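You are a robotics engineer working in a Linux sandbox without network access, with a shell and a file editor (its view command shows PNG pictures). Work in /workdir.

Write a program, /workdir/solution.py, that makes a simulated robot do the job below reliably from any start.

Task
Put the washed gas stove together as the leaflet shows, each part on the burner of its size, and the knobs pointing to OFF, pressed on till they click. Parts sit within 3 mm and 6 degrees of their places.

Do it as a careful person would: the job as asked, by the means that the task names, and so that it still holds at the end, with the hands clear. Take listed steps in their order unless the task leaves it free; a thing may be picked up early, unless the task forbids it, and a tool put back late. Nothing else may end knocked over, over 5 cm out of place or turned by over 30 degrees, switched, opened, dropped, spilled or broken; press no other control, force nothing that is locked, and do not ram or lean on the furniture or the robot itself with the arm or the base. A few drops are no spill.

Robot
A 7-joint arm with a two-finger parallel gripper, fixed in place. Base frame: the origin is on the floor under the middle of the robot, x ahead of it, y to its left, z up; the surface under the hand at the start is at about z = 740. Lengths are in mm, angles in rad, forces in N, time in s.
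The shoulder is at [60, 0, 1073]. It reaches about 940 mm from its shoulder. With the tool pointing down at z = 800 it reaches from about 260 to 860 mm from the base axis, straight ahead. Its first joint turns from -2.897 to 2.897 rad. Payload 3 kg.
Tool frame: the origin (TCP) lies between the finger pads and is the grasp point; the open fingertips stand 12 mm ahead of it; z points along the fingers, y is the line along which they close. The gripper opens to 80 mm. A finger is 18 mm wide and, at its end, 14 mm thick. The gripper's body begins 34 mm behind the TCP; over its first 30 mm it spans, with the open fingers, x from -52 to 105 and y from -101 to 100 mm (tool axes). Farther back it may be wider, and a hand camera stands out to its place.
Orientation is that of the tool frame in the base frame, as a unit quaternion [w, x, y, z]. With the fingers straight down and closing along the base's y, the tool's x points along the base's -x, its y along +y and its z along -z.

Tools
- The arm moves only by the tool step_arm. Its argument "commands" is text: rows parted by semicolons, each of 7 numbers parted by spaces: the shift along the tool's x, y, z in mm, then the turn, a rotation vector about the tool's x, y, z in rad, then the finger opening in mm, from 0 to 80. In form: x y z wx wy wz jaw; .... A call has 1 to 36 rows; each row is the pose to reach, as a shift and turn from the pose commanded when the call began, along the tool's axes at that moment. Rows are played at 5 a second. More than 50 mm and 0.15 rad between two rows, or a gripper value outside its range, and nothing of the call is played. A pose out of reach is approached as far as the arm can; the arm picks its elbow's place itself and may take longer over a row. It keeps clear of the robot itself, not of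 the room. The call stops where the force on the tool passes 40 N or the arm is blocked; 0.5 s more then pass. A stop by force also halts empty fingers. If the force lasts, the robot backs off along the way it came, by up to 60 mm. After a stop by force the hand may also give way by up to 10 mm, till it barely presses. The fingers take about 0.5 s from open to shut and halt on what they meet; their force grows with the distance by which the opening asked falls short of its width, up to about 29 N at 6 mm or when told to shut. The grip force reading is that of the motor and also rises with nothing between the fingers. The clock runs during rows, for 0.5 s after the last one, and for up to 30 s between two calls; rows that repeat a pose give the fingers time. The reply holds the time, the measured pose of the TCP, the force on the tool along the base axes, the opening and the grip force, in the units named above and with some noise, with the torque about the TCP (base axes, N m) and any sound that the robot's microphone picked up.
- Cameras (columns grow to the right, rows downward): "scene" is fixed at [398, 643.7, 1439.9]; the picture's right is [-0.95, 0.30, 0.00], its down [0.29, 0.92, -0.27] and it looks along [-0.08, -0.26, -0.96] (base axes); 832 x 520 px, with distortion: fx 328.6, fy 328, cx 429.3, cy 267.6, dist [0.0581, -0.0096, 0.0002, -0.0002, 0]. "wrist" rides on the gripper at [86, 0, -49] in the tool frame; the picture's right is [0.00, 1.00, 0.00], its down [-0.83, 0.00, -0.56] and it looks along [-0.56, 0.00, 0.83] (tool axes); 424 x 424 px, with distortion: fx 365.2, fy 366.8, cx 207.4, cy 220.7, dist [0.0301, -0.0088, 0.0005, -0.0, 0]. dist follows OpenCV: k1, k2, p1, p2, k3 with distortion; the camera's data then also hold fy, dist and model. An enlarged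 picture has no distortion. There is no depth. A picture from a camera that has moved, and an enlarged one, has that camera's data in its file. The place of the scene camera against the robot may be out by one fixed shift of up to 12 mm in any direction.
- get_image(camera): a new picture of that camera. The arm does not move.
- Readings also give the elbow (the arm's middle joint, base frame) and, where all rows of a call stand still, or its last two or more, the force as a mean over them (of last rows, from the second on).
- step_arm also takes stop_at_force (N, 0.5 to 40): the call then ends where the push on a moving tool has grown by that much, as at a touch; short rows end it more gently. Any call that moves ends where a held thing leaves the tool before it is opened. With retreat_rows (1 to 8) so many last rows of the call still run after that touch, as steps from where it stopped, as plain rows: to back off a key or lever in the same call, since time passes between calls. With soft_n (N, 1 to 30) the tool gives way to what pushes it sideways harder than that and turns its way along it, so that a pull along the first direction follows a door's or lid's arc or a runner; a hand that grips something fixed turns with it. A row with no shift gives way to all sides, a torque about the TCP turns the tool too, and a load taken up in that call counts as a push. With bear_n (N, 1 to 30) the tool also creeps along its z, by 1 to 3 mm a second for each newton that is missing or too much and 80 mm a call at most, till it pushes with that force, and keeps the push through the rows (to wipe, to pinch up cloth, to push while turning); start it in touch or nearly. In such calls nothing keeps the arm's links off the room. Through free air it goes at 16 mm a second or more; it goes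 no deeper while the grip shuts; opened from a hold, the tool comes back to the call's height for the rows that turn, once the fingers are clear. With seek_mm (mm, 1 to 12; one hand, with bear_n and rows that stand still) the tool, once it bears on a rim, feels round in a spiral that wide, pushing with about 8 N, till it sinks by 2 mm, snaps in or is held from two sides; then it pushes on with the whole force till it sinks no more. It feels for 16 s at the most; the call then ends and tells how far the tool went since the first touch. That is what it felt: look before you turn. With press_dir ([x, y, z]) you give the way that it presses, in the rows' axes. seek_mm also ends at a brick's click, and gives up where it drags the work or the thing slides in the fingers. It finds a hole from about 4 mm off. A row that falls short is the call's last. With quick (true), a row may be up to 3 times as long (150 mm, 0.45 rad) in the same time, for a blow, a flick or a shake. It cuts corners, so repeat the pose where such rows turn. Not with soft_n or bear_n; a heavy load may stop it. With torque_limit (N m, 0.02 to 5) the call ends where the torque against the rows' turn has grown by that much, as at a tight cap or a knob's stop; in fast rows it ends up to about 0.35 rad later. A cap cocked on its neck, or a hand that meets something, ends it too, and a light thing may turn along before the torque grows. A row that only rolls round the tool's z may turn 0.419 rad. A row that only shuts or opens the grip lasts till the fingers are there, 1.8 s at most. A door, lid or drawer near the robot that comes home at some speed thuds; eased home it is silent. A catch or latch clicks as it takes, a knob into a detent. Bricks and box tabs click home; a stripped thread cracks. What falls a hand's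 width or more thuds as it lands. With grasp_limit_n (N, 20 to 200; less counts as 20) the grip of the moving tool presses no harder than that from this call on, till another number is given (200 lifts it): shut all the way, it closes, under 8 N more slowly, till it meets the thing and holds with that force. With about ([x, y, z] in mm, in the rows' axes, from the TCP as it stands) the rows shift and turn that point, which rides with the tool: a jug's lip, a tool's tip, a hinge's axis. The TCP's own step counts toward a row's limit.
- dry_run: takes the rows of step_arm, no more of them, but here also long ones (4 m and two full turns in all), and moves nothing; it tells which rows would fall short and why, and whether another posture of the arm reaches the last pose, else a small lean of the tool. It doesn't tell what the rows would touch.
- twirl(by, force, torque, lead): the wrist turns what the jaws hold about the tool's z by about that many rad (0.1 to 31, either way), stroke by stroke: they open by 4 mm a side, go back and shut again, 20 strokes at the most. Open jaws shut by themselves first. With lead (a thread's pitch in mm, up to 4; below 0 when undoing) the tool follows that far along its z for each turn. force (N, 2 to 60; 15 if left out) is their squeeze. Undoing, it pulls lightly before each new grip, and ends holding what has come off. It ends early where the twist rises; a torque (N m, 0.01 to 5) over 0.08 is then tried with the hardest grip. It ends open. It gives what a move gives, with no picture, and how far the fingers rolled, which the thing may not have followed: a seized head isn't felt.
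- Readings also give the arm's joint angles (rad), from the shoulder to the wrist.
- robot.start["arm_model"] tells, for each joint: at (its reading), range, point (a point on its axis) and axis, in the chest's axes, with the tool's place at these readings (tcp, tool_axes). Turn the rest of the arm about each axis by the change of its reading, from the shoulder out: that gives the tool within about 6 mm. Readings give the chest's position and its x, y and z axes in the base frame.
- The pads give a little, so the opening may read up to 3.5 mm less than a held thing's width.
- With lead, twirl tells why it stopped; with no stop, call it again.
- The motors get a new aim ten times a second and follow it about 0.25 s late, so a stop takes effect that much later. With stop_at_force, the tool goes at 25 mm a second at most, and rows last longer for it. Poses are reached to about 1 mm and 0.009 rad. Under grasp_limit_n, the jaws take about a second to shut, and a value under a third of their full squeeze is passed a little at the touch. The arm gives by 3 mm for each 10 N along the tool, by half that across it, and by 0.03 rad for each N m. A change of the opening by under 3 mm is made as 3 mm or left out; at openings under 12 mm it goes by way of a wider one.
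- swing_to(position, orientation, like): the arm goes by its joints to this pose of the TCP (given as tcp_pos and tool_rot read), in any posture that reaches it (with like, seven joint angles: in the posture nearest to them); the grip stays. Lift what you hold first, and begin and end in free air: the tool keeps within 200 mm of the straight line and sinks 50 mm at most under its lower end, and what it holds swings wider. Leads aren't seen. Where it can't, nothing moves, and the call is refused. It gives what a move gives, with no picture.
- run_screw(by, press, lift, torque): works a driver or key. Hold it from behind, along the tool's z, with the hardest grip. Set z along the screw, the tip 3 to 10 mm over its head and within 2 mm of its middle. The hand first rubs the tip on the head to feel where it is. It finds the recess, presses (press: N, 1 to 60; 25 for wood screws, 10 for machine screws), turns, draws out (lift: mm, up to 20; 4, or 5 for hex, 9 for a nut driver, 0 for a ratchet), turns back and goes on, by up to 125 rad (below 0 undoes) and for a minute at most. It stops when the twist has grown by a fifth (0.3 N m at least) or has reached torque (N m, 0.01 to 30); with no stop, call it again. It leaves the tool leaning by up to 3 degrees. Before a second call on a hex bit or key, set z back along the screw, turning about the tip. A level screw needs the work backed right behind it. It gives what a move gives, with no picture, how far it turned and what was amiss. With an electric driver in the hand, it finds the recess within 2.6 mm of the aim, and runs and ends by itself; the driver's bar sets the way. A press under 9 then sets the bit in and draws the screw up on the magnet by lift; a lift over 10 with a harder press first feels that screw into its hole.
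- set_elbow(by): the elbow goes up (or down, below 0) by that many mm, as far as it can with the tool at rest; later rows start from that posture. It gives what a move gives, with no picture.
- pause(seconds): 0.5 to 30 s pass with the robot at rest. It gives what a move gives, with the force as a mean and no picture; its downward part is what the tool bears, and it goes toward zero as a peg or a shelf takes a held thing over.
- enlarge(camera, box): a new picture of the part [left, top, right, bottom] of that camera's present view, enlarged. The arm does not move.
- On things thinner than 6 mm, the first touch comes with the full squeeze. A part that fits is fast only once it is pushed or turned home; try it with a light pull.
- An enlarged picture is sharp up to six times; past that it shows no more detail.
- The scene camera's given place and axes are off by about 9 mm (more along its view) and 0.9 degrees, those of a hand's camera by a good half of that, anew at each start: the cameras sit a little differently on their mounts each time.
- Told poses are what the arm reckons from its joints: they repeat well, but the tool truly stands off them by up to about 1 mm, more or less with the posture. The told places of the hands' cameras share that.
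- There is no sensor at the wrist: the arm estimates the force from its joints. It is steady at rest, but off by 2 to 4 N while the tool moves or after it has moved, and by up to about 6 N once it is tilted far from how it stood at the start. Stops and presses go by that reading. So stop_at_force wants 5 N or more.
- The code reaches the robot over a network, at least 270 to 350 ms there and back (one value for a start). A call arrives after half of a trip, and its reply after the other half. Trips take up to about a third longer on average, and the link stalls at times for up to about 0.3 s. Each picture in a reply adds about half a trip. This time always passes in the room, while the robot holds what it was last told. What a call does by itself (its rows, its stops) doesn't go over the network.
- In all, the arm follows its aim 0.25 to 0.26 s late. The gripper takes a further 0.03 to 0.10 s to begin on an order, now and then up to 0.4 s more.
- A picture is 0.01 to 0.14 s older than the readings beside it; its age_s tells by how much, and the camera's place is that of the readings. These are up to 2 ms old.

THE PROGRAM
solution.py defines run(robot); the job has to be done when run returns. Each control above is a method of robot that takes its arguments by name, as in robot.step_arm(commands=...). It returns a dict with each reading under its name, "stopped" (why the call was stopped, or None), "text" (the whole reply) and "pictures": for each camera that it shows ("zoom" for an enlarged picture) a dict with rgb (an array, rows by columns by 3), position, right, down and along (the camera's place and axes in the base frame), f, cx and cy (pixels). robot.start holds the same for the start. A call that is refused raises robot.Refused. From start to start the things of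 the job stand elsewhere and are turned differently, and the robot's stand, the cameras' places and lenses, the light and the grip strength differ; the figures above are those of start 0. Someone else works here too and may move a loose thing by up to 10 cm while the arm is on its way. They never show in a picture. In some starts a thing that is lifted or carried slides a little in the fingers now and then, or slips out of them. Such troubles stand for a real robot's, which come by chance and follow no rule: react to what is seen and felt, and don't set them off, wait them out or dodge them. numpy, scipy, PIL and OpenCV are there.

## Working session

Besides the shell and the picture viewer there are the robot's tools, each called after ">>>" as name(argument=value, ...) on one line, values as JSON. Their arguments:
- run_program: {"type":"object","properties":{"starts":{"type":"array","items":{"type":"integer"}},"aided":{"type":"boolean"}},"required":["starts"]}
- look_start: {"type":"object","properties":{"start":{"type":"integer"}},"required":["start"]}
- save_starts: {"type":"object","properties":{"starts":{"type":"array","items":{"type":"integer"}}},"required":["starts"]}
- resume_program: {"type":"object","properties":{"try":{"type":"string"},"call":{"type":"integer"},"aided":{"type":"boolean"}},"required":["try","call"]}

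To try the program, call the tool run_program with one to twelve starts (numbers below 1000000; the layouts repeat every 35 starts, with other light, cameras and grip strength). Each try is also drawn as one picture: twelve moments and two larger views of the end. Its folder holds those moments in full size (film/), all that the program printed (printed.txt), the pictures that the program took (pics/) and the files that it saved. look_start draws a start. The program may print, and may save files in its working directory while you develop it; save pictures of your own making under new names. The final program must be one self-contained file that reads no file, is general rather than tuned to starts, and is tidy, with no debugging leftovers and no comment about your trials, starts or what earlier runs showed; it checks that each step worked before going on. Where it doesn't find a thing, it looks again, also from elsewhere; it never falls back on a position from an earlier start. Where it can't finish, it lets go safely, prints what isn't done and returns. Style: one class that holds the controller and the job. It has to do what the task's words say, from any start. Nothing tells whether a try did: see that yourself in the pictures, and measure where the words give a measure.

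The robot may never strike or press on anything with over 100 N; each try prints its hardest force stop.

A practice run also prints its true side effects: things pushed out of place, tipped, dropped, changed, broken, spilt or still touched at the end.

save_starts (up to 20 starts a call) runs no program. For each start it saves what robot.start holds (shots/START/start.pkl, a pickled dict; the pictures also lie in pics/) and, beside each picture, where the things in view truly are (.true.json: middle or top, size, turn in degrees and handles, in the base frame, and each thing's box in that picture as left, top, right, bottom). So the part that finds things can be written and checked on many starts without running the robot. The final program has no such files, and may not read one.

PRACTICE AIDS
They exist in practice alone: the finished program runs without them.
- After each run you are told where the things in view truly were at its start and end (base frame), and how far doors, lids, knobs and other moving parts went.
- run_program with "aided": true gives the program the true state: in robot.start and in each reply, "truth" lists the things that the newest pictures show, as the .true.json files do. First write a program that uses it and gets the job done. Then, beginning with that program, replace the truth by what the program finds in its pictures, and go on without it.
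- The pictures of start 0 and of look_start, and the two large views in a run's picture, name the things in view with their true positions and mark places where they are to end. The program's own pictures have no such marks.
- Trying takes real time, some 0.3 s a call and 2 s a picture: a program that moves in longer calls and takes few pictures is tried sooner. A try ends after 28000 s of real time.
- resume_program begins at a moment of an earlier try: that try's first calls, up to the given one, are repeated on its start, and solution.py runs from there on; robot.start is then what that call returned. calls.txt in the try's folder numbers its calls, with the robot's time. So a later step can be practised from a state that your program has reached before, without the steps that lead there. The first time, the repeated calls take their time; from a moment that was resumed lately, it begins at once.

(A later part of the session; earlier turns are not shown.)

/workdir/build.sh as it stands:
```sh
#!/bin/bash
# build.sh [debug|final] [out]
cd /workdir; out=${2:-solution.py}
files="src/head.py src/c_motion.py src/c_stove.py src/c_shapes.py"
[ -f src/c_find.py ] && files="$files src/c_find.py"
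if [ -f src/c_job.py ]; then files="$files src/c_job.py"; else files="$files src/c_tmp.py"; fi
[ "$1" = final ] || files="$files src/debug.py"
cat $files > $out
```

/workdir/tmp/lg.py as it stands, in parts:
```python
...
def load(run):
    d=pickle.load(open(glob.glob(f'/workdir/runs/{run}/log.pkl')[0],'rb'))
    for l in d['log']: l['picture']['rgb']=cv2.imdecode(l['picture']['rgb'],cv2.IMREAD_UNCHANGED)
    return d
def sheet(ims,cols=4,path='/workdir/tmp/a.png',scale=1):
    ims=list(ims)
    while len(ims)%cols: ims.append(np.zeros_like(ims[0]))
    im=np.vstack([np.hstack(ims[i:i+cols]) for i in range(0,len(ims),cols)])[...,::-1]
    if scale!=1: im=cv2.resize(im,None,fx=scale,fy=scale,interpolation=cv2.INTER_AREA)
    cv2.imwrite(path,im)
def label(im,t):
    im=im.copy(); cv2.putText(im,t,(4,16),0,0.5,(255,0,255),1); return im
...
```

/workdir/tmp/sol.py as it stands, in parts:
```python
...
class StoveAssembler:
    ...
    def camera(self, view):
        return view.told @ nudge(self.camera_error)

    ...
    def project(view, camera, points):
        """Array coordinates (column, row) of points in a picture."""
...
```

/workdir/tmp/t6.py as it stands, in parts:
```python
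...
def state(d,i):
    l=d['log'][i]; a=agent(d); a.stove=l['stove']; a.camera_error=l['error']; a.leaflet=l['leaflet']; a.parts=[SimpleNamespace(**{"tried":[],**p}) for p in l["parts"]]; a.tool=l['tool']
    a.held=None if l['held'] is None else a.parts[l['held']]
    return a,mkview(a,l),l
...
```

```bash
cd /workdir && cat src/c_job.py
```

```text
    # ------------------------------------------------------------------ choosing grips

    def grips(self, part, for_pressing, finely):
        """Ways to hold a part: the tool's pose in the part's frame, the opening, the width that
        the fingers should then read, and a cost."""
        across, around = 2 * self.radius(part), range(0, 360, 5 if finely else 15)
        pitches = range(-66, 67, 3) if finely else (0, -10, 10, -20, 20, -28, 28, -36, 36, -44, 44)
        frame = np.eye(4)
        # Each hold: yaws, the pinched point, the roll, the level of the fingertips, the width, a cost.
        if self.overturned(part, part.pose):
            waist, axis = apply(part.pose, [0, 0, WAIST[part.kind]]), part.pose[:3, 2]
            frame = np.linalg.inv(part.pose) @ shift(*waist) @ turn(z=np.arctan2(axis[1], axis[0]))
            tips = max(self.lowest(part, part.pose) + 1.2 - waist[2], -10)
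            holds = [(around if axis[2] < -0.99 else (0, 180), (0, 0, 0), 0, tips, across, 0)]
        elif part.kind == "drip dish":
            holds = [(around, (0, -61 * side, 8.5), -9 * side, 4.6, 0, 0) for side in (-1, 1)]
        elif part.kind == "burner crown":
            holds = [(around, (0, 0, 14), 0, 4, across, 0), (around, (0, 0, 14), 0, 10, across, 2)]
        elif part.kind == "burner cap":
            holds = [(around, (0, 0, 9), 0, 4, across, 0), (around, (0, 0, 9), 0, 7, across, 3)]
        elif part.kind == "pan support":
            holds = [(range(45, 360, 90), (43 * side, 0, 49), 0, 40, 6, 0.3 * (side > 0)) for side in (-1, 1)]
        else:
            holds = [((90, 270), (0, 0, 21), 0, 16.5, 11, 0)]
            if for_pressing:
                pitches = 0, -6, 6
            else:
                holds += [(around, (0, 0, 9), 0, 3, across, 1), (around, (0, 0, 12), 0, 9.5, across, 3)]
        grips = []
        for (yaws, pinch, roll, tips, width, cost), pitch in product(holds, pitches):
            sin, cos = np.sin(pitch * DEG), np.cos(pitch * DEG)
            x = 10 * np.clip(sin, -0.5, 0.5)
            z = 12 - (pinch[2] - tips - abs(10 - abs(x)) * abs(sin)) / cos
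            hold = shift(*pinch) @ DOWN @ turn(x=roll * DEG) @ turn(y=-pitch * DEG) @ shift(-x, 0, -z)
            grips += [SimpleNamespace(pose=frame @ turn(z=yaw * DEG) @ hold, opening=min(width + 14, 80),
                                      width=width, cost=cost + (pitch / 20) ** 2) for yaw in yaws]
        return grips

    def plan(self, part, goals, for_pressing=False):
        """The best grip with which the part can be taken and also be put at one of the goals."""
        if not goals:
            return None
        maps = self.height_maps(part)
        plan = self.best_grip(part, self.grips(part, for_pressing, False), goals, maps)
        if plan.cost > 12 and not for_pressing:
            finer = self.best_grip(part, self.grips(part, for_pressing, True), goals, maps)
            plan = min(plan, finer, key=lambda option: option.cost)
        return plan if np.isfinite(plan.cost) else None

    def best_grip(self, part, grips, goals, maps):
        """Weighs grips by reach and room at both ends. Those that were tried in vain count as worse."""
        picks = np.array([part.pose @ grip.pose for grip in grips])
        costs = (np.array([grip.cost for grip in grips]) + self.strain(picks)
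                 + 0.5 * self.strain(picks @ shift(z=-STAND_OFF))
                 + (picks[:, 2, 1] / 0.25) ** 2 + (1 - picks[:, 2, 2] ** 2) * 3)
        for old in part.tried:
            costs += 1.5 * ((np.linalg.norm((picks - old)[:, :3, 3], axis=1) < 12)
                            & (np.abs(picks[:, :3, 1] @ old[:3, 1]) > 0.95))
        best = SimpleNamespace(cost=np.inf)
        for i in np.argsort(costs):
            if costs[i] >= best.cost - 0.5:
                break
            cost = costs[i] + max(self.crowding(pose, grips[i].opening, maps)
                                  for pose in (picks[i], picks[i] @ shift(z=-STAND_OFF)))
            if cost < best.cost:
                goal, further = self.choose_goal(picks[i], grips[i].pose, grips[i].opening, goals, maps)
                if cost + further < best.cost:
                    best = SimpleNamespace(grip=grips[i], goal=goal, cost=cost + further)
        return best

    def choose_goal(self, start, grip, opening, goals, maps):
        """Of the poses at which a part may end, the one best reached from a tool pose."""
        def raised(pose):
            return shift(z=max(0.0, self.stove[2, 3] + 70 - pose[2, 3])) @ pose

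        tools = np.array(goals) @ grip
        slope = np.abs(tools[:, 2, 1])
        costs = np.where(slope < 0.2, 5 * slope + 0.5 * self.strain(tools @ shift(z=-STAND_OFF)), np.inf)
        for i in np.flatnonzero(np.isfinite(costs)):
            way = np.array(self.line(raised(start), raised(tools[i]), 120.0, eased=False, swing=0.4))
            costs[i] += 6 * np.isinf(self.strain(way)).mean() + 0.06 * len(way)
        best, cost = self.cheapest(tools, costs, opening, maps)
        return None if best is None else goals[best], cost

    def seat(self, part, burner):
        return self.stove @ shift(BURNERS[burner], STEM_Y * (part.kind == "knob"), SEAT_LEVEL[part.kind])

    def seats(self, part, burner):
        step = {"pan support": 90, "knob": 360}.get(part.kind, 15)
        return [self.seat(part, burner) @ turn(z=yaw * DEG) for yaw in range(0, 360, step)]

    @staticmethod
    def misplacement(part, pose, goal):
        """How far a pose is from a goal: aside and above in mm, tipped and turned in degrees."""
        local = np.linalg.inv(goal) @ pose
        yaw = np.arctan2(local[1, 0] - local[0, 1], local[0, 0] + local[1, 1])
        turned = {"pan support": wrap(4 * yaw) / 4, "knob": yaw}.get(part.kind, 0.0)
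        return np.hypot(*local[:2, 3]), local[2, 3], np.arccos(min(local[2, 2], 1)) / DEG, abs(turned) / DEG

    # ------------------------------------------------------------------ taking and putting

    def approach(self, part, goals, for_pressing):
        """Brings the open hand before a part, till a close look confirms the planned grip."""
        for _ in range(6):
            plan = self.plan(part, goals, for_pressing)
            if plan is None:
                break
            self.jaw = plan.grip.opening
            if not self.travel(part.pose @ plan.grip.pose @ shift(z=-STAND_OFF)):
                part.tried.append(part.pose @ plan.grip.pose)
            view = self.look()
            pose, quality = self.locate(part, part.pose, [view])
            if quality < GOOD_FIT or not self.looks_right(part, pose, [view]):
                self.look_for(part, part.pose[:3, 3])
                continue
            part.pose = pose
            target = pose @ plan.grip.pose
            if (np.all(np.abs(difference(self.tool @ shift(z=STAND_OFF), target)) < np.repeat([8, 0.12], 3))
                    and np.isfinite(self.crowding(target, self.jaw, self.height_maps(part)))):
                return plan
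        return None

    def take(self, part, goals, for_pressing=False):
        """Grips a part and lifts it. If it is held, returns the goal that suits the grip."""
        plan = self.approach(part, goals, for_pressing)
        if plan is None:
            return None
        target = part.pose @ plan.grip.pose
        part.tried.append(target)
        if not (self.glide(target @ shift(z=-26), 12) and self.still_there(part) and self.creep(target)):
            self.glide(self.aim @ shift(z=-STAND_OFF), 12)
            return None
        self.grip(0, 5)
        self.hold = SimpleNamespace(grip=plan.grip, origin=part.pose)
        if not self.fingers_full():
            self.let_go()
            return None
        self.held, part.in_hand, part.burner = part, np.linalg.inv(self.tool) @ part.pose, None
        if abs(part.pose[2, 3] - self.board_level()) < 2.5 and part.pose[2, 2] > np.cos(3 * DEG):
            self.vacated.append(shift(*part.pose[:2, 3], self.board_level()))
        start = self.aim
        self.play(self.line(start, shift(z=12) @ start, 3) + self.line(shift(z=12) @ start, shift(z=37) @ start, 8))
        return plan.goal if self.check_load() else None

    def still_there(self, part):
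        """A last look before the fingers go round a part."""
        view = self.look()
        free = self.clear_of_others(view, part, part.pose)
        pose, quality = self.fit(part, part.pose, [view], [free], (4, 4, 3, 0.06, 0.06, 0.05), True)
        return quality > 0.52 and np.linalg.norm((pose - part.pose)[:3, 3]) < 4

    def creep(self, goal):
        """A slow move that gives up only at a touch that is felt again and again."""
        return any(self.glide(goal, 1.0, stop_at_force=force) for force in (8, 9))

    def fingers_full(self):
        return abs(self.width - self.hold.grip.width) < 4.5

    def let_go(self):
        self.held = None
        self.grip(self.hold.grip.opening, 3)
        start = self.aim
        self.play(self.line(start, start @ shift(z=-20), 4)
                  + self.line(start @ shift(z=-20), start @ shift(z=-STAND_OFF), 20))

    def fit_in_hand(self, part, view):
        """The held part's pose and how well it fits. It may have slid in the fingers, and a wide
        one, which is held off its middle, may have drooped."""
        spread = (3, 3, 3, 0.02, 0.02, 0.02) if part.kind == "knob" else (4, 4, 3, 0.06, 0.06, 0.05)
        droops = [(0, -0.085), (0, 0.085), (-0.1, 0), (0.1, 0), (0, -0.17), (0, 0.17)] * (self.radius(part) > 50)
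        stages = ([np.eye(4)], [shift(z=3.5), shift(z=6), *(turn(*axis) for axis in droops[:2])],
                  [shift(x) for x in (-12, -8, -4, 4, 8, 12)],
                  [shift(x, 0, z) @ turn(*axis) for x, z, axis in product((-6, 0, 6), (0, 4), [(0, 0), *droops])])
        pose, quality = self.tool @ part.in_hand, -1.0
        for slides, margin in zip(stages, (0.0, 0.03, 0.05, 0.05)):
            other = max((self.fit(part, self.tool @ slide @ part.in_hand, [view], [view.free], spread, True)
                         for slide in slides), key=lambda fit: fit[1])
            if other[1] > quality + margin:
                pose, quality = other
            if quality > 0.82:
                break
        return pose, quality

    def check_load(self):
        """Measures how the part sits in the fingers. If it is gone, it is searched for."""
        part = self.held
        if self.fingers_full():
            pose, quality = self.fit_in_hand(part, self.look())
            if quality > GOOD_FIT:
                part.in_hand = np.linalg.inv(self.tool) @ pose
            if quality > GOOD_FIT or self.hold.grip.width > 0:
                return True
        self.let_go()
        self.look_for(part, (self.tool @ shift(z=STAND_OFF) @ part.in_hand)[:3, 3])
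        return False

    def carry(self, goal):
        """Brings the held part to a pose; tells whether it is there and still held."""
        for _ in range(2):
            arrived = self.travel(goal @ np.linalg.inv(self.held.in_hand))
            if not self.check_load():
                break
            if arrived:
                return True
        return False

    def lower(self, goal, engagement):
        """Lowers the held part onto a goal till it is borne; returns how far above it stays."""
        part = self.held
        target = goal @ np.linalg.inv(part.in_hand)
        above, entry = shift(z=engagement + 6) @ target, shift(z=engagement + 3) @ target
        if self.play(self.line(self.aim, above, 4, False) + self.line(above, entry, 1.2, False) + [entry]):
            self.aim[:2, 3] += 0.7 * (self.tool - self.aim)[:2, 3]
            self.play([entry] + self.line(entry, shift(z=-3) @ target, 0.8, False), stop_at_force=6)
        part.pose = self.tool @ part.in_hand
        return self.tool[2, 3] - target[2, 3]

    def put(self, goal, engagement):
        """Carries the held part to a goal and sets it down, trying a little to each side if it
        catches on the way in. Tells whether it rests there, still in the fingers."""
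        part, hover = self.held, shift(z=engagement + 16) @ goal
        if not self.carry(hover):
            return False
        for offset in (np.zeros(3), *circle(1.4, 0, np.arange(0, 360, 90) * DEG),
                       *circle(2.8, 0, np.arange(30, 360, 60) * DEG)):
            if part.kind == "knob":
                offset = offset + self.mark_offset(self.last_view)
            if self.lower(shift(*offset) @ goal, engagement) < max(engagement / 2, 4) or not engagement:
                return True
            self.glide(hover @ np.linalg.inv(part.in_hand), 6)
            if not self.check_load():
                break
        return False

    def put_back(self):
        """Returns a part that is still held to where it was taken, or else sets it straight down."""
        part = self.held
        if part and not self.put(self.hold.origin, 0) and self.held:
            self.glide(shift(z=self.board_level() - (self.tool @ part.in_hand)[2, 3]) @ self.aim, 1.0, stop_at_force=6)
            part.pose = self.tool @ part.in_hand
        if self.held:
            self.let_go()

    def press(self):
        """Pushes the held knob down its stem, a little at a time, till it clicks."""
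        start = self.aim
        for _ in range(13):
            if self.heard_click() or not self.glide(shift(z=-1.5) @ self.aim, 0.55, pressing=True):
                break
        clicked = self.heard_click()
        self.glide(shift(z=self.tool[2, 3] - start[2, 3] + 0.5) @ start, 2, pressing=True)
        return clicked

    def heard_click(self):
        return any(sound in line for line in self.reply["text"].splitlines() if "heard" in line
                   for sound in ("snap", "click"))

    def is_seated(self, part, burner, view, allowed):
        """Measures a part on its seat, if need be from a second side. One that is farther aside than
        allowed, or not down and straight, counts as loose again, as does all that rests on it."""
        seat = min(self.seats(part, burner), key=lambda seat: np.abs(seat - part.pose).max())
        views = [view]
        for again in (False, True):
            if again:
                views.append(self.look_at(seat[:3, 3], 110 + 1.5 * self.radius(part), 34, 75))
            pose, quality = self.locate(part, seat, views)
            aside, above, tipped, turned = self.misplacement(part, pose, seat)
            if quality > 0.55 and aside < allowed and abs(above) < 2.6 and tipped < 4.5 and turned < 4.5:
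                part.pose, part.burner = seat, burner
                return True
        part.pose, part.burner = pose, None
        for other in self.parts:
            if other.burner == burner and KINDS.index(part.kind) < KINDS.index(other.kind) < KINDS.index("knob"):
                other.burner = None
        return False

    def loose_parts(self, but=None):
        return [part for part in self.parts if not part.burner and part is not but]

    def blockers(self, part, burner):
        """The other loose parts that lie over a seat, the highest first."""
        seat = self.seat(part, burner)
        return sorted((other for other in self.loose_parts(part) if other.pose is not None
                       and other.pose[2, 3] > self.stove[2, 3] - 20
                       and np.linalg.norm((other.pose - seat)[:2, 3]) < self.radius(part) + self.radius(other)),
                      key=lambda other: -apply(other.pose, self.shape(other).corners)[:, 2].max())

    def clear_spots(self, part, on_plate):
        """Empty places on the front of the top plate, or else where parts lay before."""
        heights = self.height_maps(part)[0]
        spots = [self.stove @ shift(x, -120) for x in (-85, 85, 228)] if on_plate else self.vacated
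        footprint = np.vstack([circle(share * self.radius(part), 0, np.arange(25)) for share in (0.3, 0.7, 1.0)])
        return [spot for spot in spots if self.height_at(heights, apply(spot, footprint)).max() < spot[2, 3] + 1]

    def free_spots(self, part):
        """Poses at which a part can wait for its turn."""
        knob = part.kind == "knob"
        return [spot @ turn(z=yaw * DEG) for spot in self.clear_spots(part, knob)
                for yaw in (range(-75, 136, 15) if knob else range(0, 360, 30))]

    def righting_poses(self, part, tilt):
        """Poses just over the top plate in which a part is tilted towards the front. A cap or crown,
        which would roll off on its side, is held so low that the stove's edge swings it round in
        the fingers on the way in."""
        lean, waist = turn(x=tilt * DEG), shift(z=-WAIST[part.kind])
        spins = [lean @ turn(z=spin * DEG) @ waist for spin in range(0, 360, 5)]
        highest = np.inf if part.kind == "knob" else 15.5
        return [spot @ shift(z=min(2.5 - self.lowest(part, spin), highest)) @ spin
                for spot in self.clear_spots(part, True) for spin in spins]

    def turn_up(self, part):
        """Turns an overturned part as far towards upright as a change of the hand's lean allows."""
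        options = (self.righting_poses(part, tilt) for tilt in (0, 25, 50, 90, 100, 110, 180)
                   if np.cos(min(tilt + 85, 180) * DEG) <= part.pose[2, 2])
        goal = self.take(part, next((goals for goals in options if self.effort(part, goals) < 20), []))
        if goal is not None and self.carry(shift(*self.stove[:3, 1] * -80) @ goal):
            self.glide(goal @ np.linalg.inv(part.in_hand), 3)
            self.let_go()
            self.look_for(part, goal[:3, 3])
        self.put_back()

    def set_aside(self, part):
        goal = self.take(part, self.free_spots(part))
        if goal is not None and self.put(goal, 0):
            self.let_go()
            return True
        self.put_back()
        return False

    def effort(self, part, goals, for_pressing=False):
        plan = self.plan(part, goals, for_pressing)
        return np.inf if plan is None else plan.cost

    def make_room(self, part, goals):
        """Sets aside a loose neighbour that leaves the hand no room at a part or at its goals."""
        others = [other for other in self.loose_parts(part) if other.pose is not None]
        for other in sorted(others, key=lambda other: min(np.linalg.norm((other.pose - pose)[:3, 3])
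                                                          for pose in (part.pose, *goals[:1])))[:4]:
            lying, other.pose = other.pose, None
            in_the_way = self.plan(part, goals) is not None
            other.pose = lying
            if in_the_way and self.set_aside(other):
                return

    def rescue_knobs(self):
        """Sets aside at once any knob that the assembled burners would put out of reach."""
        others, knobs = self.parts[:-3], self.parts[-3:]
        for knob in knobs:
            if knob.pose is None:
                continue
            lying = [part.pose for part in others]
            for part, burner in zip(others, cycle(BURNERS)):
                part.pose = self.seat(part, burner)
            later = min(self.effort(knob, self.seats(knob, "small"), True), self.effort(knob, self.free_spots(knob)))
            for part, pose in zip(others, lying):
                part.pose = pose
            if later > 6 and self.effort(knob, self.free_spots(knob)) < later - 2:
                self.set_aside(knob)

    def install(self, part, burner):
        """One try at taking a part and seating it; tells whether it worked."""
        knob, seats = part.kind == "knob", self.seats(part, burner)
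        if part.pose is None:
            self.look_for(part, self.stove[:3, 3])
        if not all(self.set_aside(other) for other in self.blockers(part, burner)):
            return False
        relayed = knob and self.effort(part, seats, True) > 7
        goals = self.free_spots(part) if relayed else seats
        if self.plan(part, goals) is None:
            self.make_room(part, goals)
        if relayed and not self.set_aside(part) and self.plan(part, seats, True) is None:
            return False
        goal = self.take(part, seats, knob)
        if goal is None or not self.put(goal, ENGAGEMENT[part.kind]):
            self.put_back()
            return False
        clicked = not knob or self.press()
        self.let_go()
        if self.is_seated(part, burner, self.look(), 2.0 if part.failures < 3 else 2.7) and not clicked:
            part.burner = None
        return part.burner is not None

    # ------------------------------------------------------------------ the job

    @staticmethod
    def name(part):
        return f"{part.size} {part.kind}" if part.size else part.kind

    def install_all(self):
        """Seats the loose parts kind by kind; one that gives trouble waits behind the others of its kind."""
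        while loose := self.loose_parts():
            part = min(loose, key=lambda part: (KINDS.index(part.kind), part.failures, part.pose is None))
            if part.failures >= 7:
                raise RuntimeError(f"the {self.name(part)} could not be seated")
            taken = [other.burner for other in self.parts if other.kind == part.kind]
            burner = part.size or min((burner for burner in BURNERS if burner not in taken),
                                      key=lambda burner: len(self.blockers(part, burner)))
            if not self.install(part, burner):
                part.failures += 1
                self.identify([self.look_at(part.pose[:3, 3], 330, 22, 70 * (part.failures % 3) - 50)])

    def inspect(self):
        """Looks at each burner once more; tells whether all is still in place. The crowns are hidden
        by now, but the caps rest on them."""
        for burner in ("large", "medium", "small"):
            view = self.look_at(apply(self.stove, [BURNERS[burner], -50, 20]), 290, 20, 0)
            for part in self.parts:
                if part.burner == burner and part.kind != "burner crown":
                    self.is_seated(part, burner, view, 2.9)
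        return not self.loose_parts()

    def assemble(self):
        self.find_stove()
        self.calibrate()
        self.survey()
        self.rescue_knobs()
        for _ in range(3):
            self.install_all()
            if self.inspect():
                return

    def run(self):
        """Does the job, ends with the hand empty and clear, and prints what is left undone."""
        for step in (self.assemble, self.put_back):
            try:
                step()
            except (RuntimeError, self.robot.Refused) as reason:
                print(f"Stopped: {reason}")
        self.glide(shift(z=max(0.0, COUNTER_Z + 240 - self.aim[2, 3])) @ self.aim)
        undone = [self.name(part) for part in self.loose_parts()]
        print(f"Not done: {', '.join(undone)}" if undone else "The stove is put together.")


def run(robot):
    StoveAssembler(robot).run()
```

```bash
cd /workdir && cat src/c_stove.py src/debug.py src/exp1.py
```

```text
    # ------------------------------------------------------------------ the camera

    @staticmethod
    def told_camera(picture):
        pose = shift(*picture["position"])
        axes = np.array([picture["right"], picture["down"], picture["along"]]).T
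        pose[:3, :3] = Rotation.from_matrix(axes).as_matrix()
        return pose

    def camera(self, view):
        return view.told @ nudge(self.camera_error)

    @staticmethod
    def project(view, camera, points):
        """Array coordinates (column, row) of points in a picture."""
        local = (points - camera[:3, 3]) @ camera[:3, :3]
        x, y = np.moveaxis(local[..., :2] / np.maximum(local[..., 2:], 1.0), -1, 0)
        k1, k2, p1, p2 = view.dist[:4]
        r2 = np.minimum(x * x + y * y, 2.0)
        scale = 1 + k1 * r2 + k2 * r2 * r2
        bent = np.stack([x * scale + 2 * p1 * x * y + p2 * (r2 + 2 * x * x),
                         y * scale + 2 * p2 * x * y + p1 * (r2 + 2 * y * y)], -1)
        return bent * view.focal + view.centre

    def cast(self, view, pixels, z):
        """Where the rays of pixels meet the level z."""
        matrix = np.array([[view.focal[0], 0, view.centre[0]], [0, view.focal[1], view.centre[1]], [0, 0, 1]])
        flat = cv2.undistortPoints(np.array(pixels, float).reshape(-1, 1, 2), matrix, view.dist)[:, 0]
        camera = self.camera(view)
        rays = np.c_[flat, np.ones(len(flat))] @ camera[:3, :3].T
        return camera[:3, 3] + rays * (z - camera[2, 3]) / np.minimum(rays[:, 2:], -0.05)

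    def look(self):
        self.last_view = self.view_of(self.robot.get_image(camera="wrist")["pictures"]["wrist"])
        return self.last_view

    def view_of(self, picture):
        view = SimpleNamespace(
            rgb=picture["rgb"], told=self.told_camera(picture), dist=np.array(picture["dist"], float),
            focal=np.array([picture["f"], picture["fy"]]), centre=np.array([picture["cx"], picture["cy"]]) - 0.5,
            smooth=cv2.GaussianBlur(picture["rgb"].astype(np.float32) + 12, (0, 0), 0.7))
        hidden = np.zeros(view.rgb.shape[:2], np.uint8)
        for corners in self.finger_blocks(self.width):
            self.fill(hidden, self.project(view, self.mount @ nudge(self.camera_error), corners), 1)
        view.free = cv2.dilate(hidden, np.ones((13, 13), np.uint8)) == 0
        view.free[[0, 1, 2, -3, -2, -1]] = view.free[:, [0, 1, 2, -3, -2, -1]] = False
        return view

    def look_at(self, target, distance, tilt=20, yaw=0):
        """Takes a picture of a point from as near as may be to the wanted distance, tilt from the
        vertical and yaw against the arm's own direction (degrees)."""
        azimuth = np.arctan2(target[1], target[0] - SHOULDER[0])
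        options = list(product(range(-90, 181, 15), (5, 12, 20, 27, 34, 42, 50), (1.0, 0.87, 0.75, 1.2)))
        back = np.linalg.inv(self.mount)
        poses = [shift(*target) @ turn(z=azimuth + a * DEG) @ DOWN @ turn(y=-t * DEG)
                 @ turn(z=np.pi / 2) @ shift(z=-distance * d) @ back for a, t, d in options]
        costs = [((a - yaw) / 30) ** 2 + ((t - tilt) / 12) ** 2 + ((d - 1) / 0.13) ** 2 for a, t, d in options]
        best, _ = self.cheapest(poses, costs, 80, self.height_maps(self.held)[:1])
        if best is not None:
            self.travel(poses[best])
        return self.look()

    # ------------------------------------------------------------------ the stove

    @staticmethod
    def red_spots(view):
        """The middles of small red marks on an even ground."""
        colour = view.rgb.astype(np.float32) + 4
        ground = cv2.medianBlur(view.rgb, 31).astype(np.float32) + 4
        gain = np.log(colour / ground)
        red, yellow = gain[..., 0] - gain[..., 1], gain[..., 1] - gain[..., 2]
        count, labels, boxes, _ = cv2.connectedComponentsWithStats((red > 0.2).astype(np.uint8))
        spots = []
        for label in range(1, count):
            x, y, w, h, area = boxes[label]
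            window = np.s_[max(y - 4, 0):y + h + 4, max(x - 4, 0):x + w + 4]
            blob = labels[window] == label
            if (not 5 <= area <= 900 or not view.free[window].all() or red[window][blob].max() < 0.35
                    or yellow[window][blob].mean() > 0.7 * red[window][blob].mean()):
                continue
            inside = cv2.dilate(blob.astype(np.uint8), np.ones((5, 5), np.uint8)) > 0
            rows, columns = np.mgrid[window]
            basis, green = np.dstack([np.ones(blob.shape), columns - x, rows - y]), colour[window][..., 1]
            plane = basis @ np.linalg.lstsq(basis[~inside], green[~inside], rcond=None)[0]
            ink = np.clip(1 - green / plane, 0, None) * inside
            if np.std((green - plane)[~inside]) < 0.07 * plane.mean() and ink.sum() > 1:
                spots.append([np.sum(ink * columns) / ink.sum(), np.sum(ink * rows) / ink.sum()])
        return np.array(spots).reshape(-1, 2)

    def spots_on_plate(self, view):
        pixels = self.red_spots(view)
        level = self.board_level() - BOARD_HEIGHT + STOVE_HEIGHT
        return pixels, self.cast(view, pixels, level) if len(pixels) else np.zeros((0, 3))

    @staticmethod
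    def stove_among(spots):
        """The pose of a stove that faces the robot and has five of its marks on the spots."""
        best, highest = None, 0.0
        for a, b in product(spots, repeat=2):
            for i, j in ((0, 2), (2, 4), (0, 4)):
                if abs(np.linalg.norm(b - a) / (FLAME_MARKS[j, 0] - FLAME_MARKS[i, 0]) - 1) > 0.1:
                    continue
                pose = (shift(*(a + b) / 2) @ turn(z=np.arctan2(b[1] - a[1], b[0] - a[0]))
                        @ shift(*-(FLAME_MARKS[i] + FLAME_MARKS[j]) / 2))
                gaps = np.linalg.norm(apply(pose, FLAME_MARKS)[:, None] - spots, axis=2).min(1)
                score = np.sum(np.clip(1 - (gaps / 25) ** 2, 0, None))
                if np.sum(gaps < 14) >= 5 and pose[:2, 1] @ pose[:2, 3] > 0 and score > highest:
                    best, highest = pose, score
        return best

    def find_stove(self):
        spots = np.zeros((0, 3))
        for radius, azimuth in product((400, 520), (15, 42, -12, -39, 69, -66, 96)):
            target = SHOULDER + [radius * np.cos(azimuth * DEG), radius * np.sin(azimuth * DEG), 0]
            target[2] = COUNTER_Z + STOVE_HEIGHT
            spots = np.vstack([spots, self.spots_on_plate(self.look_at(target, 330, 20))[1]])
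            found = self.stove_among(spots)
            if found is not None:
                self.stove = found
                if self.leaflet is None:
                    self.leaflet = found @ shift(0, 125, -STOVE_HEIGHT)
                return
        raise RuntimeError("the stove was not found")

    def match_marks(self, view, reach):
        """Pairs the marks with spots in a picture, allowing for a common shift up to the reach."""
        pixels, spots = self.spots_on_plate(view)
        offsets = spots[None] - apply(self.stove, FLAME_MARKS)[:, None]
        best = []
        for offset in sorted(offsets.reshape(-1, 3), key=np.linalg.norm):
            if np.linalg.norm(offset) < reach:
                gaps = np.linalg.norm(offsets - offset, axis=2)
                allowed = 4 + 0.06 * np.linalg.norm(spots - spots[gaps.min(0).argmin()], axis=1)
                pairs = [(mark, pixels[spot]) for mark, spot in np.argwhere(gaps < allowed)]
                if len(pairs) > max(len(best), 1):
                    best = pairs
        return SimpleNamespace(view=view, marks=[mark for mark, _ in best],
                               pixels=np.array([pixel for _, pixel in best])) if best else None

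    def mark_offset(self, view):
        """How far the marks in a close view stand from where the arm's reckoning has them."""
        offsets = (self.spots_on_plate(view)[1][:, None] - apply(self.stove, FLAME_MARKS)).reshape(-1, 3)
        offsets = offsets[np.linalg.norm(offsets, axis=1) < 3]
        return offsets.mean(0) * [1, 1, 0] if len(offsets) else np.zeros(3)

    def adjust(self, sightings):
        """Fits the stove's pose, and the camera's place on the hand, to sightings of the marks."""
        def unpack(x):
            return self.stove @ nudge([*x[:3], 0, 0, x[3]]), x[4:]

        def misfit(x):
            stove, error = unpack(x)
            marks = apply(stove, FLAME_MARKS)
            gaps = [self.project(s.view, s.view.told @ nudge(error), marks[s.marks]) - s.pixels for s in sightings]
            return np.r_[np.vstack(gaps).ravel(), error * 0.3 / np.repeat([8, 0.01], 3)]

        start = np.r_[np.zeros(4), self.camera_error]
        for loss, scale in (("soft_l1", 2.0), ("cauchy", 0.6)):
            fit = least_squares(misfit, start, loss=loss, f_scale=scale, x_scale="jac")
            start = fit.x
        self.stove, self.camera_error = unpack(start)
        return np.median(np.abs(fit.fun))

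    def calibrate(self):
        """Views the marks from many sides, till they agree on one stove and one camera."""
        sightings = []
        stations = ((-25, 320, 15, 0), (-110, 230, 34, -75), (60, 230, 20, -40), (60, 200, 40, 20),
                    (-110, 200, 12, 30), (-25, 280, 34, 90), (-25, 150, 34, 90), (60, 260, 30, 170),
                    (-110, 260, 42, 120), (-195, 130, 34, 0), (145, 130, 34, 0),
                    (-25, 280, 25, 50), (-110, 250, 25, -30), (60, 250, 25, 120), (-25, 200, 25, -60))
        for number, (x, distance, tilt, yaw) in enumerate(stations):
            view = self.look_at(apply(self.stove, [x, -140, 0]), distance, tilt, yaw)
            sighting = self.match_marks(view, 45)
            if sighting:
                sightings.append(sighting)
                spread = self.adjust(sightings)
                if number >= 10 and len(sightings) >= 9 and spread < 0.5:
                    return
        raise RuntimeError("the camera could not be calibrated on the stove's marks")



# ---- development wrapper
import pickle, time, traceback, sys
np.set_printoptions(suppress=True, precision=2, linewidth=200)
class Spy:
    def __init__(s, robot):
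        s.r = robot; s.start = robot.start; s.Refused = robot.Refused; s.truth = robot.start.get('truth'); s.calls = 0; s.t = 0
    def __getattr__(s, name):
        f = getattr(s.r, name)
        def g(**kw):
            o = f(**kw); s.calls += 1; s.t = o.get('t', s.t)
            if o.get('truth') is not None and name in ('get_image', 'enlarge'): s.truth = o['truth']
            ex = [l[:170] for l in o['text'].split('\n')[7:] if not l.startswith(('joint', 'elbow', 'chest', 'stops so', 'gripper_force', 'width')) and 'changed by as much' not in l] if name == 'step_arm' else []
            if ex: print('   !', s.calls, sys._getframe(2).f_code.co_name, sys._getframe(3).f_code.co_name, ex, np.round(o['tcp_pos']))
            return o
        return g
class Debug(StoveAssembler):
    def __init__(s, robot):
        s.log = []; s.moves = []; s.qs = []; s.summary = []; s.events = []; s.tries = 0
        StoveAssembler.__init__(s, Spy(robot))
    def note(s, reply):
        StoveAssembler.note(s, reply)
        s.moves.append((s.robot.calls, s.tool.copy(), reply['joint angles'], reply['elbow'], reply['ft_force'], reply['width'], reply['stopped'], getattr(s, 'aim', None)))
    def view_of(s, picture):
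        v = StoveAssembler.view_of(s, picture)
        p = dict(picture); p['rgb'] = cv2.imencode('.png', picture['rgb'])[1]
        f = sys._getframe(1); tags = []
        while f is not None and f.f_code.co_name not in ('run', 'assemble'): tags.append(f.f_code.co_name); f = f.f_back
        v.index = len(s.log)
        s.log.append(dict(tag='<'.join(tags[1:]), picture=p, truth=s.robot.truth, width=s.width, tool=s.tool.copy(), call=s.robot.calls, stove=s.stove, error=s.camera_error.copy(), mount=s.mount, leaflet=s.leaflet,
                          parts=[dict(vars(q), tried=list(q.tried)) for q in s.parts], held=None if s.held is None else [q is s.held for q in s.parts].index(True)))
        return v
    def adjust(s, sightings):
        e = StoveAssembler.adjust(s, sightings); s.last_adjust = (len(sightings), sum(len(q.marks) for q in sightings), round(e, 3)); return e
    def calibrate(s):
        StoveAssembler.calibrate(s)
        print('calibrated', s.last_adjust, s.camera_error * [1, 1, 1, 1000, 1000, 1000], 'stove', s.stove[:3, 3], round(np.degrees(np.arctan2(s.stove[1, 0], s.stove[0, 0])), 2), 'pics', len(s.log))
    def tr(s, part, pose):
        if not s.robot.truth: return ''
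        half = {'drip dish': 6, 'burner crown': 10, 'burner cap': 7.5, 'pan support': 27, 'knob': 13.5}[part.kind]
        c = apply(pose, [0, 0, half]); T = [t for t in s.robot.truth if t['name'].endswith(s.name(part))]
        if not T: return 'truth none'
        t = min(T, key=lambda t: np.linalg.norm(c - t['centre'])); dy = np.degrees(np.arctan2(pose[1, 0] - pose[0, 1], pose[0, 0] + pose[1, 1])) - t['yaw']
        dy = {'knob': (dy + 180) % 360 - 180, 'pan support': (dy + 45) % 90 - 45}.get(part.kind, 0)
        return f"vs truth {(c - t['centre']).round(1)} tilt {np.degrees(np.arccos(min(1, pose[2, 2]))):.1f}/{t['tilt']} dyaw {dy:.1f}"
    def local(s, pose): return apply(np.linalg.inv(s.stove), pose[:3, 3]).round()
    def survey(s):
        StoveAssembler.survey(s)
        print('leaflet', s.local(s.leaflet), round(np.degrees(difference(s.stove, s.leaflet)[5])), s.leaflet_half_width, 'missing', [s.name(p) for p in s.parts if p.pose is None])
    def install(s, part, burner):
        print('==', s.name(part), burner, None if part.pose is None else s.local(part.pose), 'call', s.robot.calls)
        ok = StoveAssembler.install(s, part, burner)
        if not ok: s.events.append('FAIL ' + s.name(part))
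        return ok
    def set_aside(s, part):
        print('-- aside', s.local(part.pose)); s.events.append('aside'); return StoveAssembler.set_aside(s, part)
    def look_for(s, part, near):
        print('  LOOKFOR', s.name(part), 'pic', len(s.log)); s.events.append('lookfor ' + s.name(part)); StoveAssembler.look_for(s, part, near); print('  found', s.local(part.pose), s.tr(part, part.pose))
    def plan(s, part, goals, for_pressing=False):
        plan = StoveAssembler.plan(s, part, goals, for_pressing)
        if sys._getframe(1).f_code.co_name == 'approach':
            if plan is None: print('  plan NONE')
            else:
                T = part.pose @ plan.grip.pose; G = plan.goal @ plan.grip.pose; az = lambda T: np.arctan2(T[1, 3], T[0, 3] - 60)
                print(f'  plan c{plan.cost:.1f} lean {np.degrees(np.arccos(min(1, -T[2, 2]))):.0f}->{np.degrees(np.arccos(min(1, -G[2, 2]))):.0f} w{plan.grip.width:.0f} yaw {np.degrees(s.heading(T)[0] - az(T)):.0f}->{np.degrees(s.heading(G)[0] - az(G)):.0f}')
        return plan
    def locate(s, part, guess, views, fresh=False):
        pose, q = StoveAssembler.locate(s, part, guess, views, fresh); s.last_q = q
        if not fresh: print(f'  locate pic {views[-1].index} q {q:.2f} moved', (pose - guess)[:3, 3].round(1), s.tr(part, pose))
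        return pose, q
    def fit(s, *a, **k):
        r = StoveAssembler.fit(s, *a, **k); s.qs.append(r[1]); return r
    def still_there(s, part):
        s.qs = []; ok = StoveAssembler.still_there(s, part); print(f'  still pic {len(s.log) - 1} {ok} q {s.qs[0]:.2f}', '' if ok else s.tr(part, part.pose))
        if not ok: s.events.append('moved ' + s.name(part))
        return ok
    def make_room(s, part, goals):
        print('  MAKEROOM'); s.events.append('room ' + s.name(part)); StoveAssembler.make_room(s, part, goals)
    def check_load(s):
        part = s.held; s.qs = []; w = s.width; n = len(s.log)
        ok = StoveAssembler.check_load(s); plan = s.hold
        d = difference(np.linalg.inv(plan.grip.pose), part.in_hand); d[:3] = part.in_hand[:3, 3] - np.linalg.inv(plan.grip.pose)[:3, 3]
        print(f'  load pic {n} {ok} w {w} q {s.qs[0] if s.qs else -1:.2f}/{max(s.qs[:37], default=-1):.2f} off', d[:3].round(1), np.degrees(d[3:]).round(1), s.tr(part, s.tool @ part.in_hand) if ok else '')
        return ok
    def glide(s, goal, step=30.0, **o):
        ok = StoveAssembler.glide(s, goal, step, **o); who = sys._getframe(1).f_code.co_name
        if who == '<genexpr>' and not ok or who == 'press' and (s.heard_click() or not ok): print('   ', who, 'err', (s.tool - goal)[:3, 3].round(1), 'F', s.reply['ft_force'], 'w', s.width)
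        return ok
    def lower(s, goal, engagement):
        h = StoveAssembler.lower(s, goal, engagement); T = goal @ np.linalg.inv(s.held.in_hand)
        print('    put err', (s.tool - T)[:3, 3].round(1) + [0, 0, 3], 'entry', (s.moves[-2][1] - T)[:2, 3].round(1), 'F', s.reply['ft_force'], 'w', s.width)
        if h > 4: s.events.append('catch ' + s.name(s.held))
        return h
    def untwist(s, cloud, ground):
        q = s.reply['joint angles']; c = s.robot.calls; T = s.tool; StoveAssembler.untwist(s, cloud, ground)
        if s.robot.calls > c: print('  untwist', c, s.robot.calls - c, np.array(q[:3]), '->', np.array(s.reply['joint angles'][:3]), (s.tool - T)[:3, 3].round())
    def is_seated(s, part, burner, view, allowed):
        ok = StoveAssembler.is_seated(s, part, burner, view, allowed)
        print('  SEATED' if ok else '  NOT SEATED', s.tr(part, s.seat(part, burner)))
        if not ok: s.events.append('not seated ' + s.name(part))
        return ok
    def misplacement(s, part, pose, goal):
        m = StoveAssembler.misplacement(part, pose, goal); print('  misplacement', np.round(m, 1)); return m
def run(robot):
    t0 = time.process_time(); d = Debug(robot); out = sys.stdout; sys.stdout = open('diag.txt', 'w'); err = ''
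    try: d.run()
    except Exception: err = traceback.format_exc(); print(err)
    finally:
        sys.stdout.close(); sys.stdout = out; print(err[-300:], open('diag.txt').read().splitlines()[-1][:200], ', '.join('%s x%d' % kv for kv in __import__('collections').Counter(d.events).items()).replace('burner ', '').replace('drip ', '').replace(' x1,', ','))
        pickle.dump(dict(log=d.log, moves=d.moves, stove=d.stove, error=d.camera_error), open('log.pkl', 'wb'))
        print('calls', d.robot.calls, 'pics', len(d.log), 'sim', d.robot.t, 'cpu', round(time.process_time() - t0))

class Debug(Debug):
    fake = False
    def plan(s, part, goals, for_pressing=False):
        if not s.fake: return super().plan(part, goals, for_pressing)
        F = shift(z=WAIST[part.kind]) @ turn(x=np.pi) @ shift(z=-WAIST[part.kind]); real = part.pose; part.pose = real @ F
        plan = StoveAssembler.plan(s, part, goals, for_pressing); part.pose = real
        if plan: plan = SimpleNamespace(grip=SimpleNamespace(**{**vars(plan.grip), 'pose': F @ plan.grip.pose}), goal=plan.goal @ F, cost=plan.cost)
        if plan: print('  fake plan', round(plan.cost, 1), 'lean', np.degrees(np.arccos(-(part.pose @ plan.grip.pose)[2, 2])).round(), np.degrees(np.arccos(-(plan.goal @ plan.grip.pose)[2, 2])).round())
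        return plan
    def show(s, part, near):
        for d, t, y in ((200, 35, 0), (330, 22, 80), (125, 34, -30), (140, 8, 120), (330, 22, 0), (290, 20, -50)):
            s.look_at(near, d, t, y)
        T = [(t['centre'], t['tilt'], t['yaw']) for t in s.robot.truth if t['name'].endswith(s.name(part)) and np.linalg.norm(near - t['centre']) < 150]
        print('  truth', T, 'pics', len(s.log)); s.events.append(f'{s.name(part)} {[t[1] for t in T]}')
    def spoil(s, part, tilts=(100, 110), show=True):
        print('SPOIL', s.name(part)); s.fake = True; t0 = time.process_time()
        options = ((tilt, s.righting_poses(part, tilt)) for tilt in tilts)
        tilt, goals = next((o for o in options if s.effort(part, o[1]) < 20), (None, [])); print('  tilt', tilt, time.process_time() - t0)
        goal = s.take(part, goals); s.fake = False
        if goal is not None and s.carry(shift(*s.stove[:3, 1] * -80) @ goal):
            T = goal @ np.linalg.inv(part.in_hand); A = s.aim; F = []
            for k in (0.3, 0.4, 0.5, 1):
                s.glide(A @ nudge(k * difference(A, T)), 3); F.append(round(float(np.linalg.norm(s.reply['ft_force']))))
            print('   F', F, s.width); s.look()
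            s.let_go(); part.pose = shift(*goal[:2, 3], s.stove[2, 3])
            if show: s.show(part, goal[:3, 3])
            return True
        s.put_back()
    def assemble(s):
        s.find_stove(); s.calibrate(); s.survey()
        n = int(s.robot.start['pictures']['wrist']['rgb'].sum()) % 6
        s.spoil(s.parts[3 + n % 3]); s.spoil(s.parts[6 + (n + 1) % 3])
        k = s.parts[12]
        if s.spoil(k, show=False):
            s.look_for(k, k.pose[:3, 3]); s.spoil(k, (25, 50) if n % 2 else (50,))
```

```bash
cd /workdir && ls runs | tail -60 | tr '\n' ' '; echo; cd tmp; cat lg.py t6.py off.py t30.py t31.py ed.py
```

```text
016_start10 016_start19 016_start6 017_start0 017_start10 017_start19 017_start6 018_start1 018_start18 018_start2 018_start3 018_start4 018_start5 018_start7 018_start8 019_start4 020_start10 020_start11 020_start12 020_start13 020_start14 020_start18 020_start4 020_start9 021_start15 021_start17 021_start20 021_start21 021_start22 021_start23 021_start24 021_start25 021_start26 022_start46 022_start51 022_start62 022_start63 022_start64 022_start65 022_start66 022_start67 022_start68 022_start69 023_start69 024_start69 025_start100 025_start101 025_start102 025_start103 025_start104 025_start105 025_start106 025_start107 025_start108 025_start109 026_start0 026_start31 028_start37 028_start38 028_start42 
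import pickle,cv2,numpy as np,sys,glob
def load(run):
    d=pickle.load(open(glob.glob(f'/workdir/runs/{run}/log.pkl')[0],'rb'))
    for l in d['log']: l['picture']['rgb']=cv2.imdecode(l['picture']['rgb'],cv2.IMREAD_UNCHANGED)
    return d
def sheet(ims,cols=4,path='/workdir/tmp/a.png',scale=1):
    ims=list(ims)
    while len(ims)%cols: ims.append(np.zeros_like(ims[0]))
    im=np.vstack([np.hstack(ims[i:i+cols]) for i in range(0,len(ims),cols)])[...,::-1]
    if scale!=1: im=cv2.resize(im,None,fx=scale,fy=scale,interpolation=cv2.INTER_AREA)
    cv2.imwrite(path,im)
def label(im,t):
    im=im.copy(); cv2.putText(im,t,(4,16),0,0.5,(255,0,255),1); return im
if __name__=='__main__':
    d=load(sys.argv[1]); L=d['log']; idx=eval(sys.argv[2])
    sheet([label(L[i]['picture']['rgb'],f"{i%len(L)} {L[i]['tag'][:40]}") for i in idx],int(sys.argv[3]) if len(sys.argv)>3 else 4,scale=float(sys.argv[4]) if len(sys.argv)>4 else 1)
from off import *
def state(d,i):
    l=d['log'][i]; a=agent(d); a.stove=l['stove']; a.camera_error=l['error']; a.leaflet=l['leaflet']; a.parts=[SimpleNamespace(**{"tried":[],**p}) for p in l["parts"]]; a.tool=l['tool']
    a.held=None if l['held'] is None else a.parts[l['held']]
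    return a,mkview(a,l),l
if __name__=='__main__':
    d=load(sys.argv[1]); ims=[]
    for i in eval(sys.argv[2]):
        a,v,l=state(d,i); n=d['log'][min(i+1,len(d['log'])-1)]
        if a.held: items=[(a.held,a.tool@n['parts'][l['held']]['in_hand'])]
        else: items=[(p,p.pose) for p in (SimpleNamespace(**q) for q in n['parts']) if p.pose is not None and np.linalg.norm((p.pose-a.tool)[:3,3])<200]
        ims.append(label(overlay(a,v,items,1),f"{i} {l['tag'][:30]}"))
        if a.held: print(i,[(t['centre'],t['tilt']) for t in l['truth'] or [] if t['name'].endswith(a.name(a.held))],a.tool[:3,3],l['width'])
    sheet(ims,4)
import sys,time; sys.path.insert(0,'/workdir/tmp')
from lg import *
from sol import *
import sol
KIND={'drip dish':'drip dish','burner crown':'burner crown','burner cap':'burner cap','pan support':'pan support','stove knob':'knob'}
HALF={'drip dish':6,'burner crown':10,'burner cap':7.5,'pan support':27,'knob':13.5}
class Rb: start=pickle.load(open('/workdir/shots/0/start.pkl','rb'))
def agent(d,l=None):
    a=StoveAssembler(Rb); a.stove=d['stove']; a.camera_error=d['error']; a.mount=d['log'][0]['mount']; a.leaflet=a.stove@shift(0,125,-66); return a
def mkview(a,l):
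    a.width=l['width']; return a.view_of(l['picture'])
def tparts(truth):
    out=[]
    for t in truth:
        for k,v in KIND.items():
            if t['name'].endswith(k):
                size=t['name'].split()[0] if t['name']!=k else None
                pose=shift(*t['centre'])@turn(z=t['yaw']*DEG)@shift(z=-HALF[v])
                out.append(SimpleNamespace(kind=v,size=size,pose=pose,tilt=t['tilt'],t=t))
    return out
def alltruth(start):
    import json; return json.load(open(f'/workdir/shots/{start%35}/pics/000_scene.true.json'))['things']
def overlay(a,view,items,sc=2,crop=None):
    im=cv2.resize(view.rgb,None,fx=sc,fy=sc,interpolation=cv2.INTER_CUBIC)
    im[cv2.resize((~view.free).astype(np.uint8),None,fx=sc,fy=sc,interpolation=0)>0]//=2
    for part,pose in items:
        sh=a.shape(part); cam=np.linalg.inv(pose)@a.camera(view); sight=cam[:3,3]-sh.points
        shown=sum(np.sum(f*sight,1)>0 for f in sh.faces); ok=(shown==1)|((shown==2)&(sh.styles>1))
        for u in a.project(view,cam,sh.points[ok]): cv2.circle(im,(int((u[0]+.5)*sc),int((u[1]+.5)*sc)),0 if sc<2 else 1,(0,255,0),-1)
    return im
def tilt(p): return np.degrees(np.arccos(min(1,p[2,2])))
def yawof(p): return np.degrees(np.arctan2(p[1,0]-p[0,1],p[0,0]+p[1,1]))
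from t6 import *
ims=[]
for run,idx,kind,size in (('026_start0',(57,58,59,60),'knob',None),('026_start31',(56,57,58,59),'knob',None),('026_start0',(45,46,47,48),'burner crown','small'),('026_start31',(43,44,45,46),'burner crown','large')):
    d=load(run)
    for i in idx:
        a,v,l=state(d,i); p=SimpleNamespace(kind=kind,size=size)
        a.parts=[q for q in a.parts if (q.kind,q.size)!=(kind,size)]
        T=[t for t in l['truth'] if t['name'].endswith(a.name(p)) and t['tilt']>60]
        if not T: continue
        t=T[0]; pl=[q for q in a.round_things(v,kind,a.stove[2,3]) if np.linalg.norm(q.pose[:2,3]-t['centre'][:2])<30 and q.size==size]
        g=max(pl,key=lambda q:q.score).pose if pl else shift(*t['centre'][:2],a.stove[2,3])
        up=a.locate(p,g,[v],True); t0=time.time()
        R=sorted((a.fit(p,r,[v],[v.free],(15,15,4,.3,.3,.3)) for r in a.rests(p,g)),key=lambda f:-f[1])
        c=apply(R[0][0],[0,0,HALF[kind]])
        print(run,i,'place',[(round(float(q.score),2),(q.pose[:2,3]-t['centre'][:2]).round().tolist()) for q in pl],'up %.2f'%up[1],'rest',[(round(float(r[1]),2),round(tilt(r[0]))) for r in R[:4]],(c-t['centre']).round(1),'%.1fs'%(time.time()-t0),a.looks_right(p,g,[v]),a.looks_right(p,R[0][0],[v]))
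        ims.append(overlay(a,v,[(p,R[0][0])],1))
sheet(ims,4,scale=.7)
from t6 import *
ims=[]
for run,idx in (('028_start37',(45,47,53,58,63,66)),('028_start38',(53,)),('028_start42',(50,)),('026_start0',(57,58,59,60)),('026_start31',(56,57,58,59))):
    d=load(run)
    for i in idx:
        a,v,l=state(d,i); p=SimpleNamespace(kind='knob',size=None)
        T=[t for t in l['truth'] if t['name'].endswith('knob') and t['tilt']>60]
        if not T: continue
        t=T[0]; a.strayed=set(); out=[]
        for q in a.round_things(v,'knob',a.stove[2,3]):
            if np.linalg.norm(q.pose[:2,3]-t['centre'][:2])>25: continue
            pose,ql=a.locate(p,q.pose,[v],True); fr=a.clear_of_others(v,p,q.pose)
            R=sorted((a.fit(p,r,[v],[v.free],(15,15,4,.25,.25,.3)) for r in a.rests(p,q.pose)),key=lambda f:-f[1])
            print(run,i,'place',(q.pose[:2,3]-t['centre'][:2]).round(),'up %.2f'%ql,(apply(pose,[0,0,13.5])-t['centre']).round(),'rest',[(round(float(r[1]),2),round(tilt(r[0]))) for r in R[:6:2]],(apply(R[0][0],[0,0,13.5])-t['centre']).round(1),(fr!=v.free).sum())
            u=a.project(v,a.camera(v),np.array(t['centre'])).astype(int).clip(45,378)
            ims.append(label(overlay(a,v,[(p,R[0][0])],3)[3*u[1]-135:3*u[1]+135,3*u[0]-135:3*u[0]+135],str(i)))
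sheet(ims,6,scale=.8)
def rep(p,old,new,n=1):
    p='/workdir/src/'+p; s=open(p).read(); assert s.count(old)>=1 and (n==0 or s.count(old)==n),(p,s.count(old),old); open(p,'w').write(s.replace(old,new))
def cut(p,a,b,new):
    p='/workdir/src/'+p; s=open(p).read(); i=s.index(a); j=len(s) if b is None else s.index(b,i); open(p,'w').write(s[:i]+new+s[j:])
```

```bash
cd /workdir/tmp && export OMP_NUM_THREADS=1 && ../build.sh debug tmp/sol.py && cat > t32.py <<'E'
from t6 import *
# list all pictures in which a cap/crown is flipped
import glob,os
out=[]
for run in ('026_start0','026_start31','028_start37','028_start38','028_start42'):
    d=load(run)
    for i,l in enumerate(d['log']):
        for t in l['truth'] or []:
            if ('cap' in t['name'] or 'crown' in t['name']) and t['tilt']>120 and l['held'] is None:
                a,v,_=state(d,i); u=a.project(v,a.camera(v),np.array(t['centre']))
                dist=np.linalg.norm(a.camera(v)[:3,3]-t['centre'])
                if np.abs(u-212).max()<190: out.append((run,i,t['name'],t['tilt'],round(dist),u,v,t))
print(len(out))
ims=[]
for run,i,n,tl,dist,u,v,t in out:
    r=int(365*45/dist); M=np.array([[80/r,0,80-u[0]*80/r],[0,80/r,80-u[1]*80/r]])
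    im=cv2.warpAffine(v.rgb,M,(160,160),flags=cv2.INTER_CUBIC)
    ims.append(label(im,f'{run[-2:]} {i} {dist}'))
sheet(ims[:100],10)
print([(r[-2:],i,n[:1]+n[-3:],tl) for r,i,n,tl,*_ in out][:100])
E
python t32.py
```

```text
63
[('t0', 33, 'scap', 180), ('t0', 34, 'scap', 180), ('t0', 35, 'scap', 180), ('t0', 36, 'scap', 180), ('t0', 46, 'scap', 180), ('31', 31, 'lcap', 180), ('31', 32, 'lcap', 180), ('31', 33, 'lcap', 180), ('31', 34, 'lcap', 180), ('31', 44, 'lcap', 180), ('31', 56, 'lown', 180), ('31', 57, 'lown', 180), ('31', 58, 'lown', 180), ('31', 59, 'lown', 180), ('37', 33, 'mcap', 180), ('37', 34, 'mcap', 180), ('37', 35, 'mcap', 180), ('37', 36, 'mcap', 180), ('37', 37, 'mcap', 180), ('37', 38, 'mcap', 180), ('37', 46, 'mcap', 180), ('37', 47, 'mcap', 180), ('37', 48, 'mcap', 180), ('37', 53, 'mcap', 180), ('37', 55, 'mcap', 180), ('37', 56, 'mcap', 180), ('37', 58, 'mcap', 180), ('37', 60, 'mcap', 180), ('37', 61, 'mcap', 180), ('37', 62, 'mcap', 180), ('37', 63, 'mcap', 180), ('37', 64, 'mcap', 180), ('37', 69, 'mcap', 180), ('38', 30, 'lown', 180), ('38', 31, 'lown', 180), ('38', 32, 'lown', 180), ('38', 33, 'lown', 180), ('38', 34, 'lown', 180), ('38', 35, 'lown', 180), ('38', 41, 'scap', 180), ('38', 42, 'lown', 180), ('38', 42, 'scap', 180), ('38', 43, 'scap', 180), ('38', 44, 'scap', 180), ('38', 45, 'lown', 180), ('38', 45, 'scap', 180), ('38', 46, 'scap', 180), ('38', 53, 'scap', 180), ('42', 28, 'sown', 180), ('42', 29, 'sown', 180), ('42', 30, 'sown', 180), ('42', 31, 'sown', 180), ('42', 32, 'sown', 180), ('42', 33, 'sown', 180), ('42', 39, 'mcap', 180), ('42', 40, 'sown', 180), ('42', 40, 'mcap', 180), ('42', 41, 'mcap', 180), ('42', 42, 'mcap', 180), ('42', 43, 'sown', 180), ('42', 43, 'mcap', 180), ('42', 44, 'mcap', 180), ('42', 50, 'mcap',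 180)]
```

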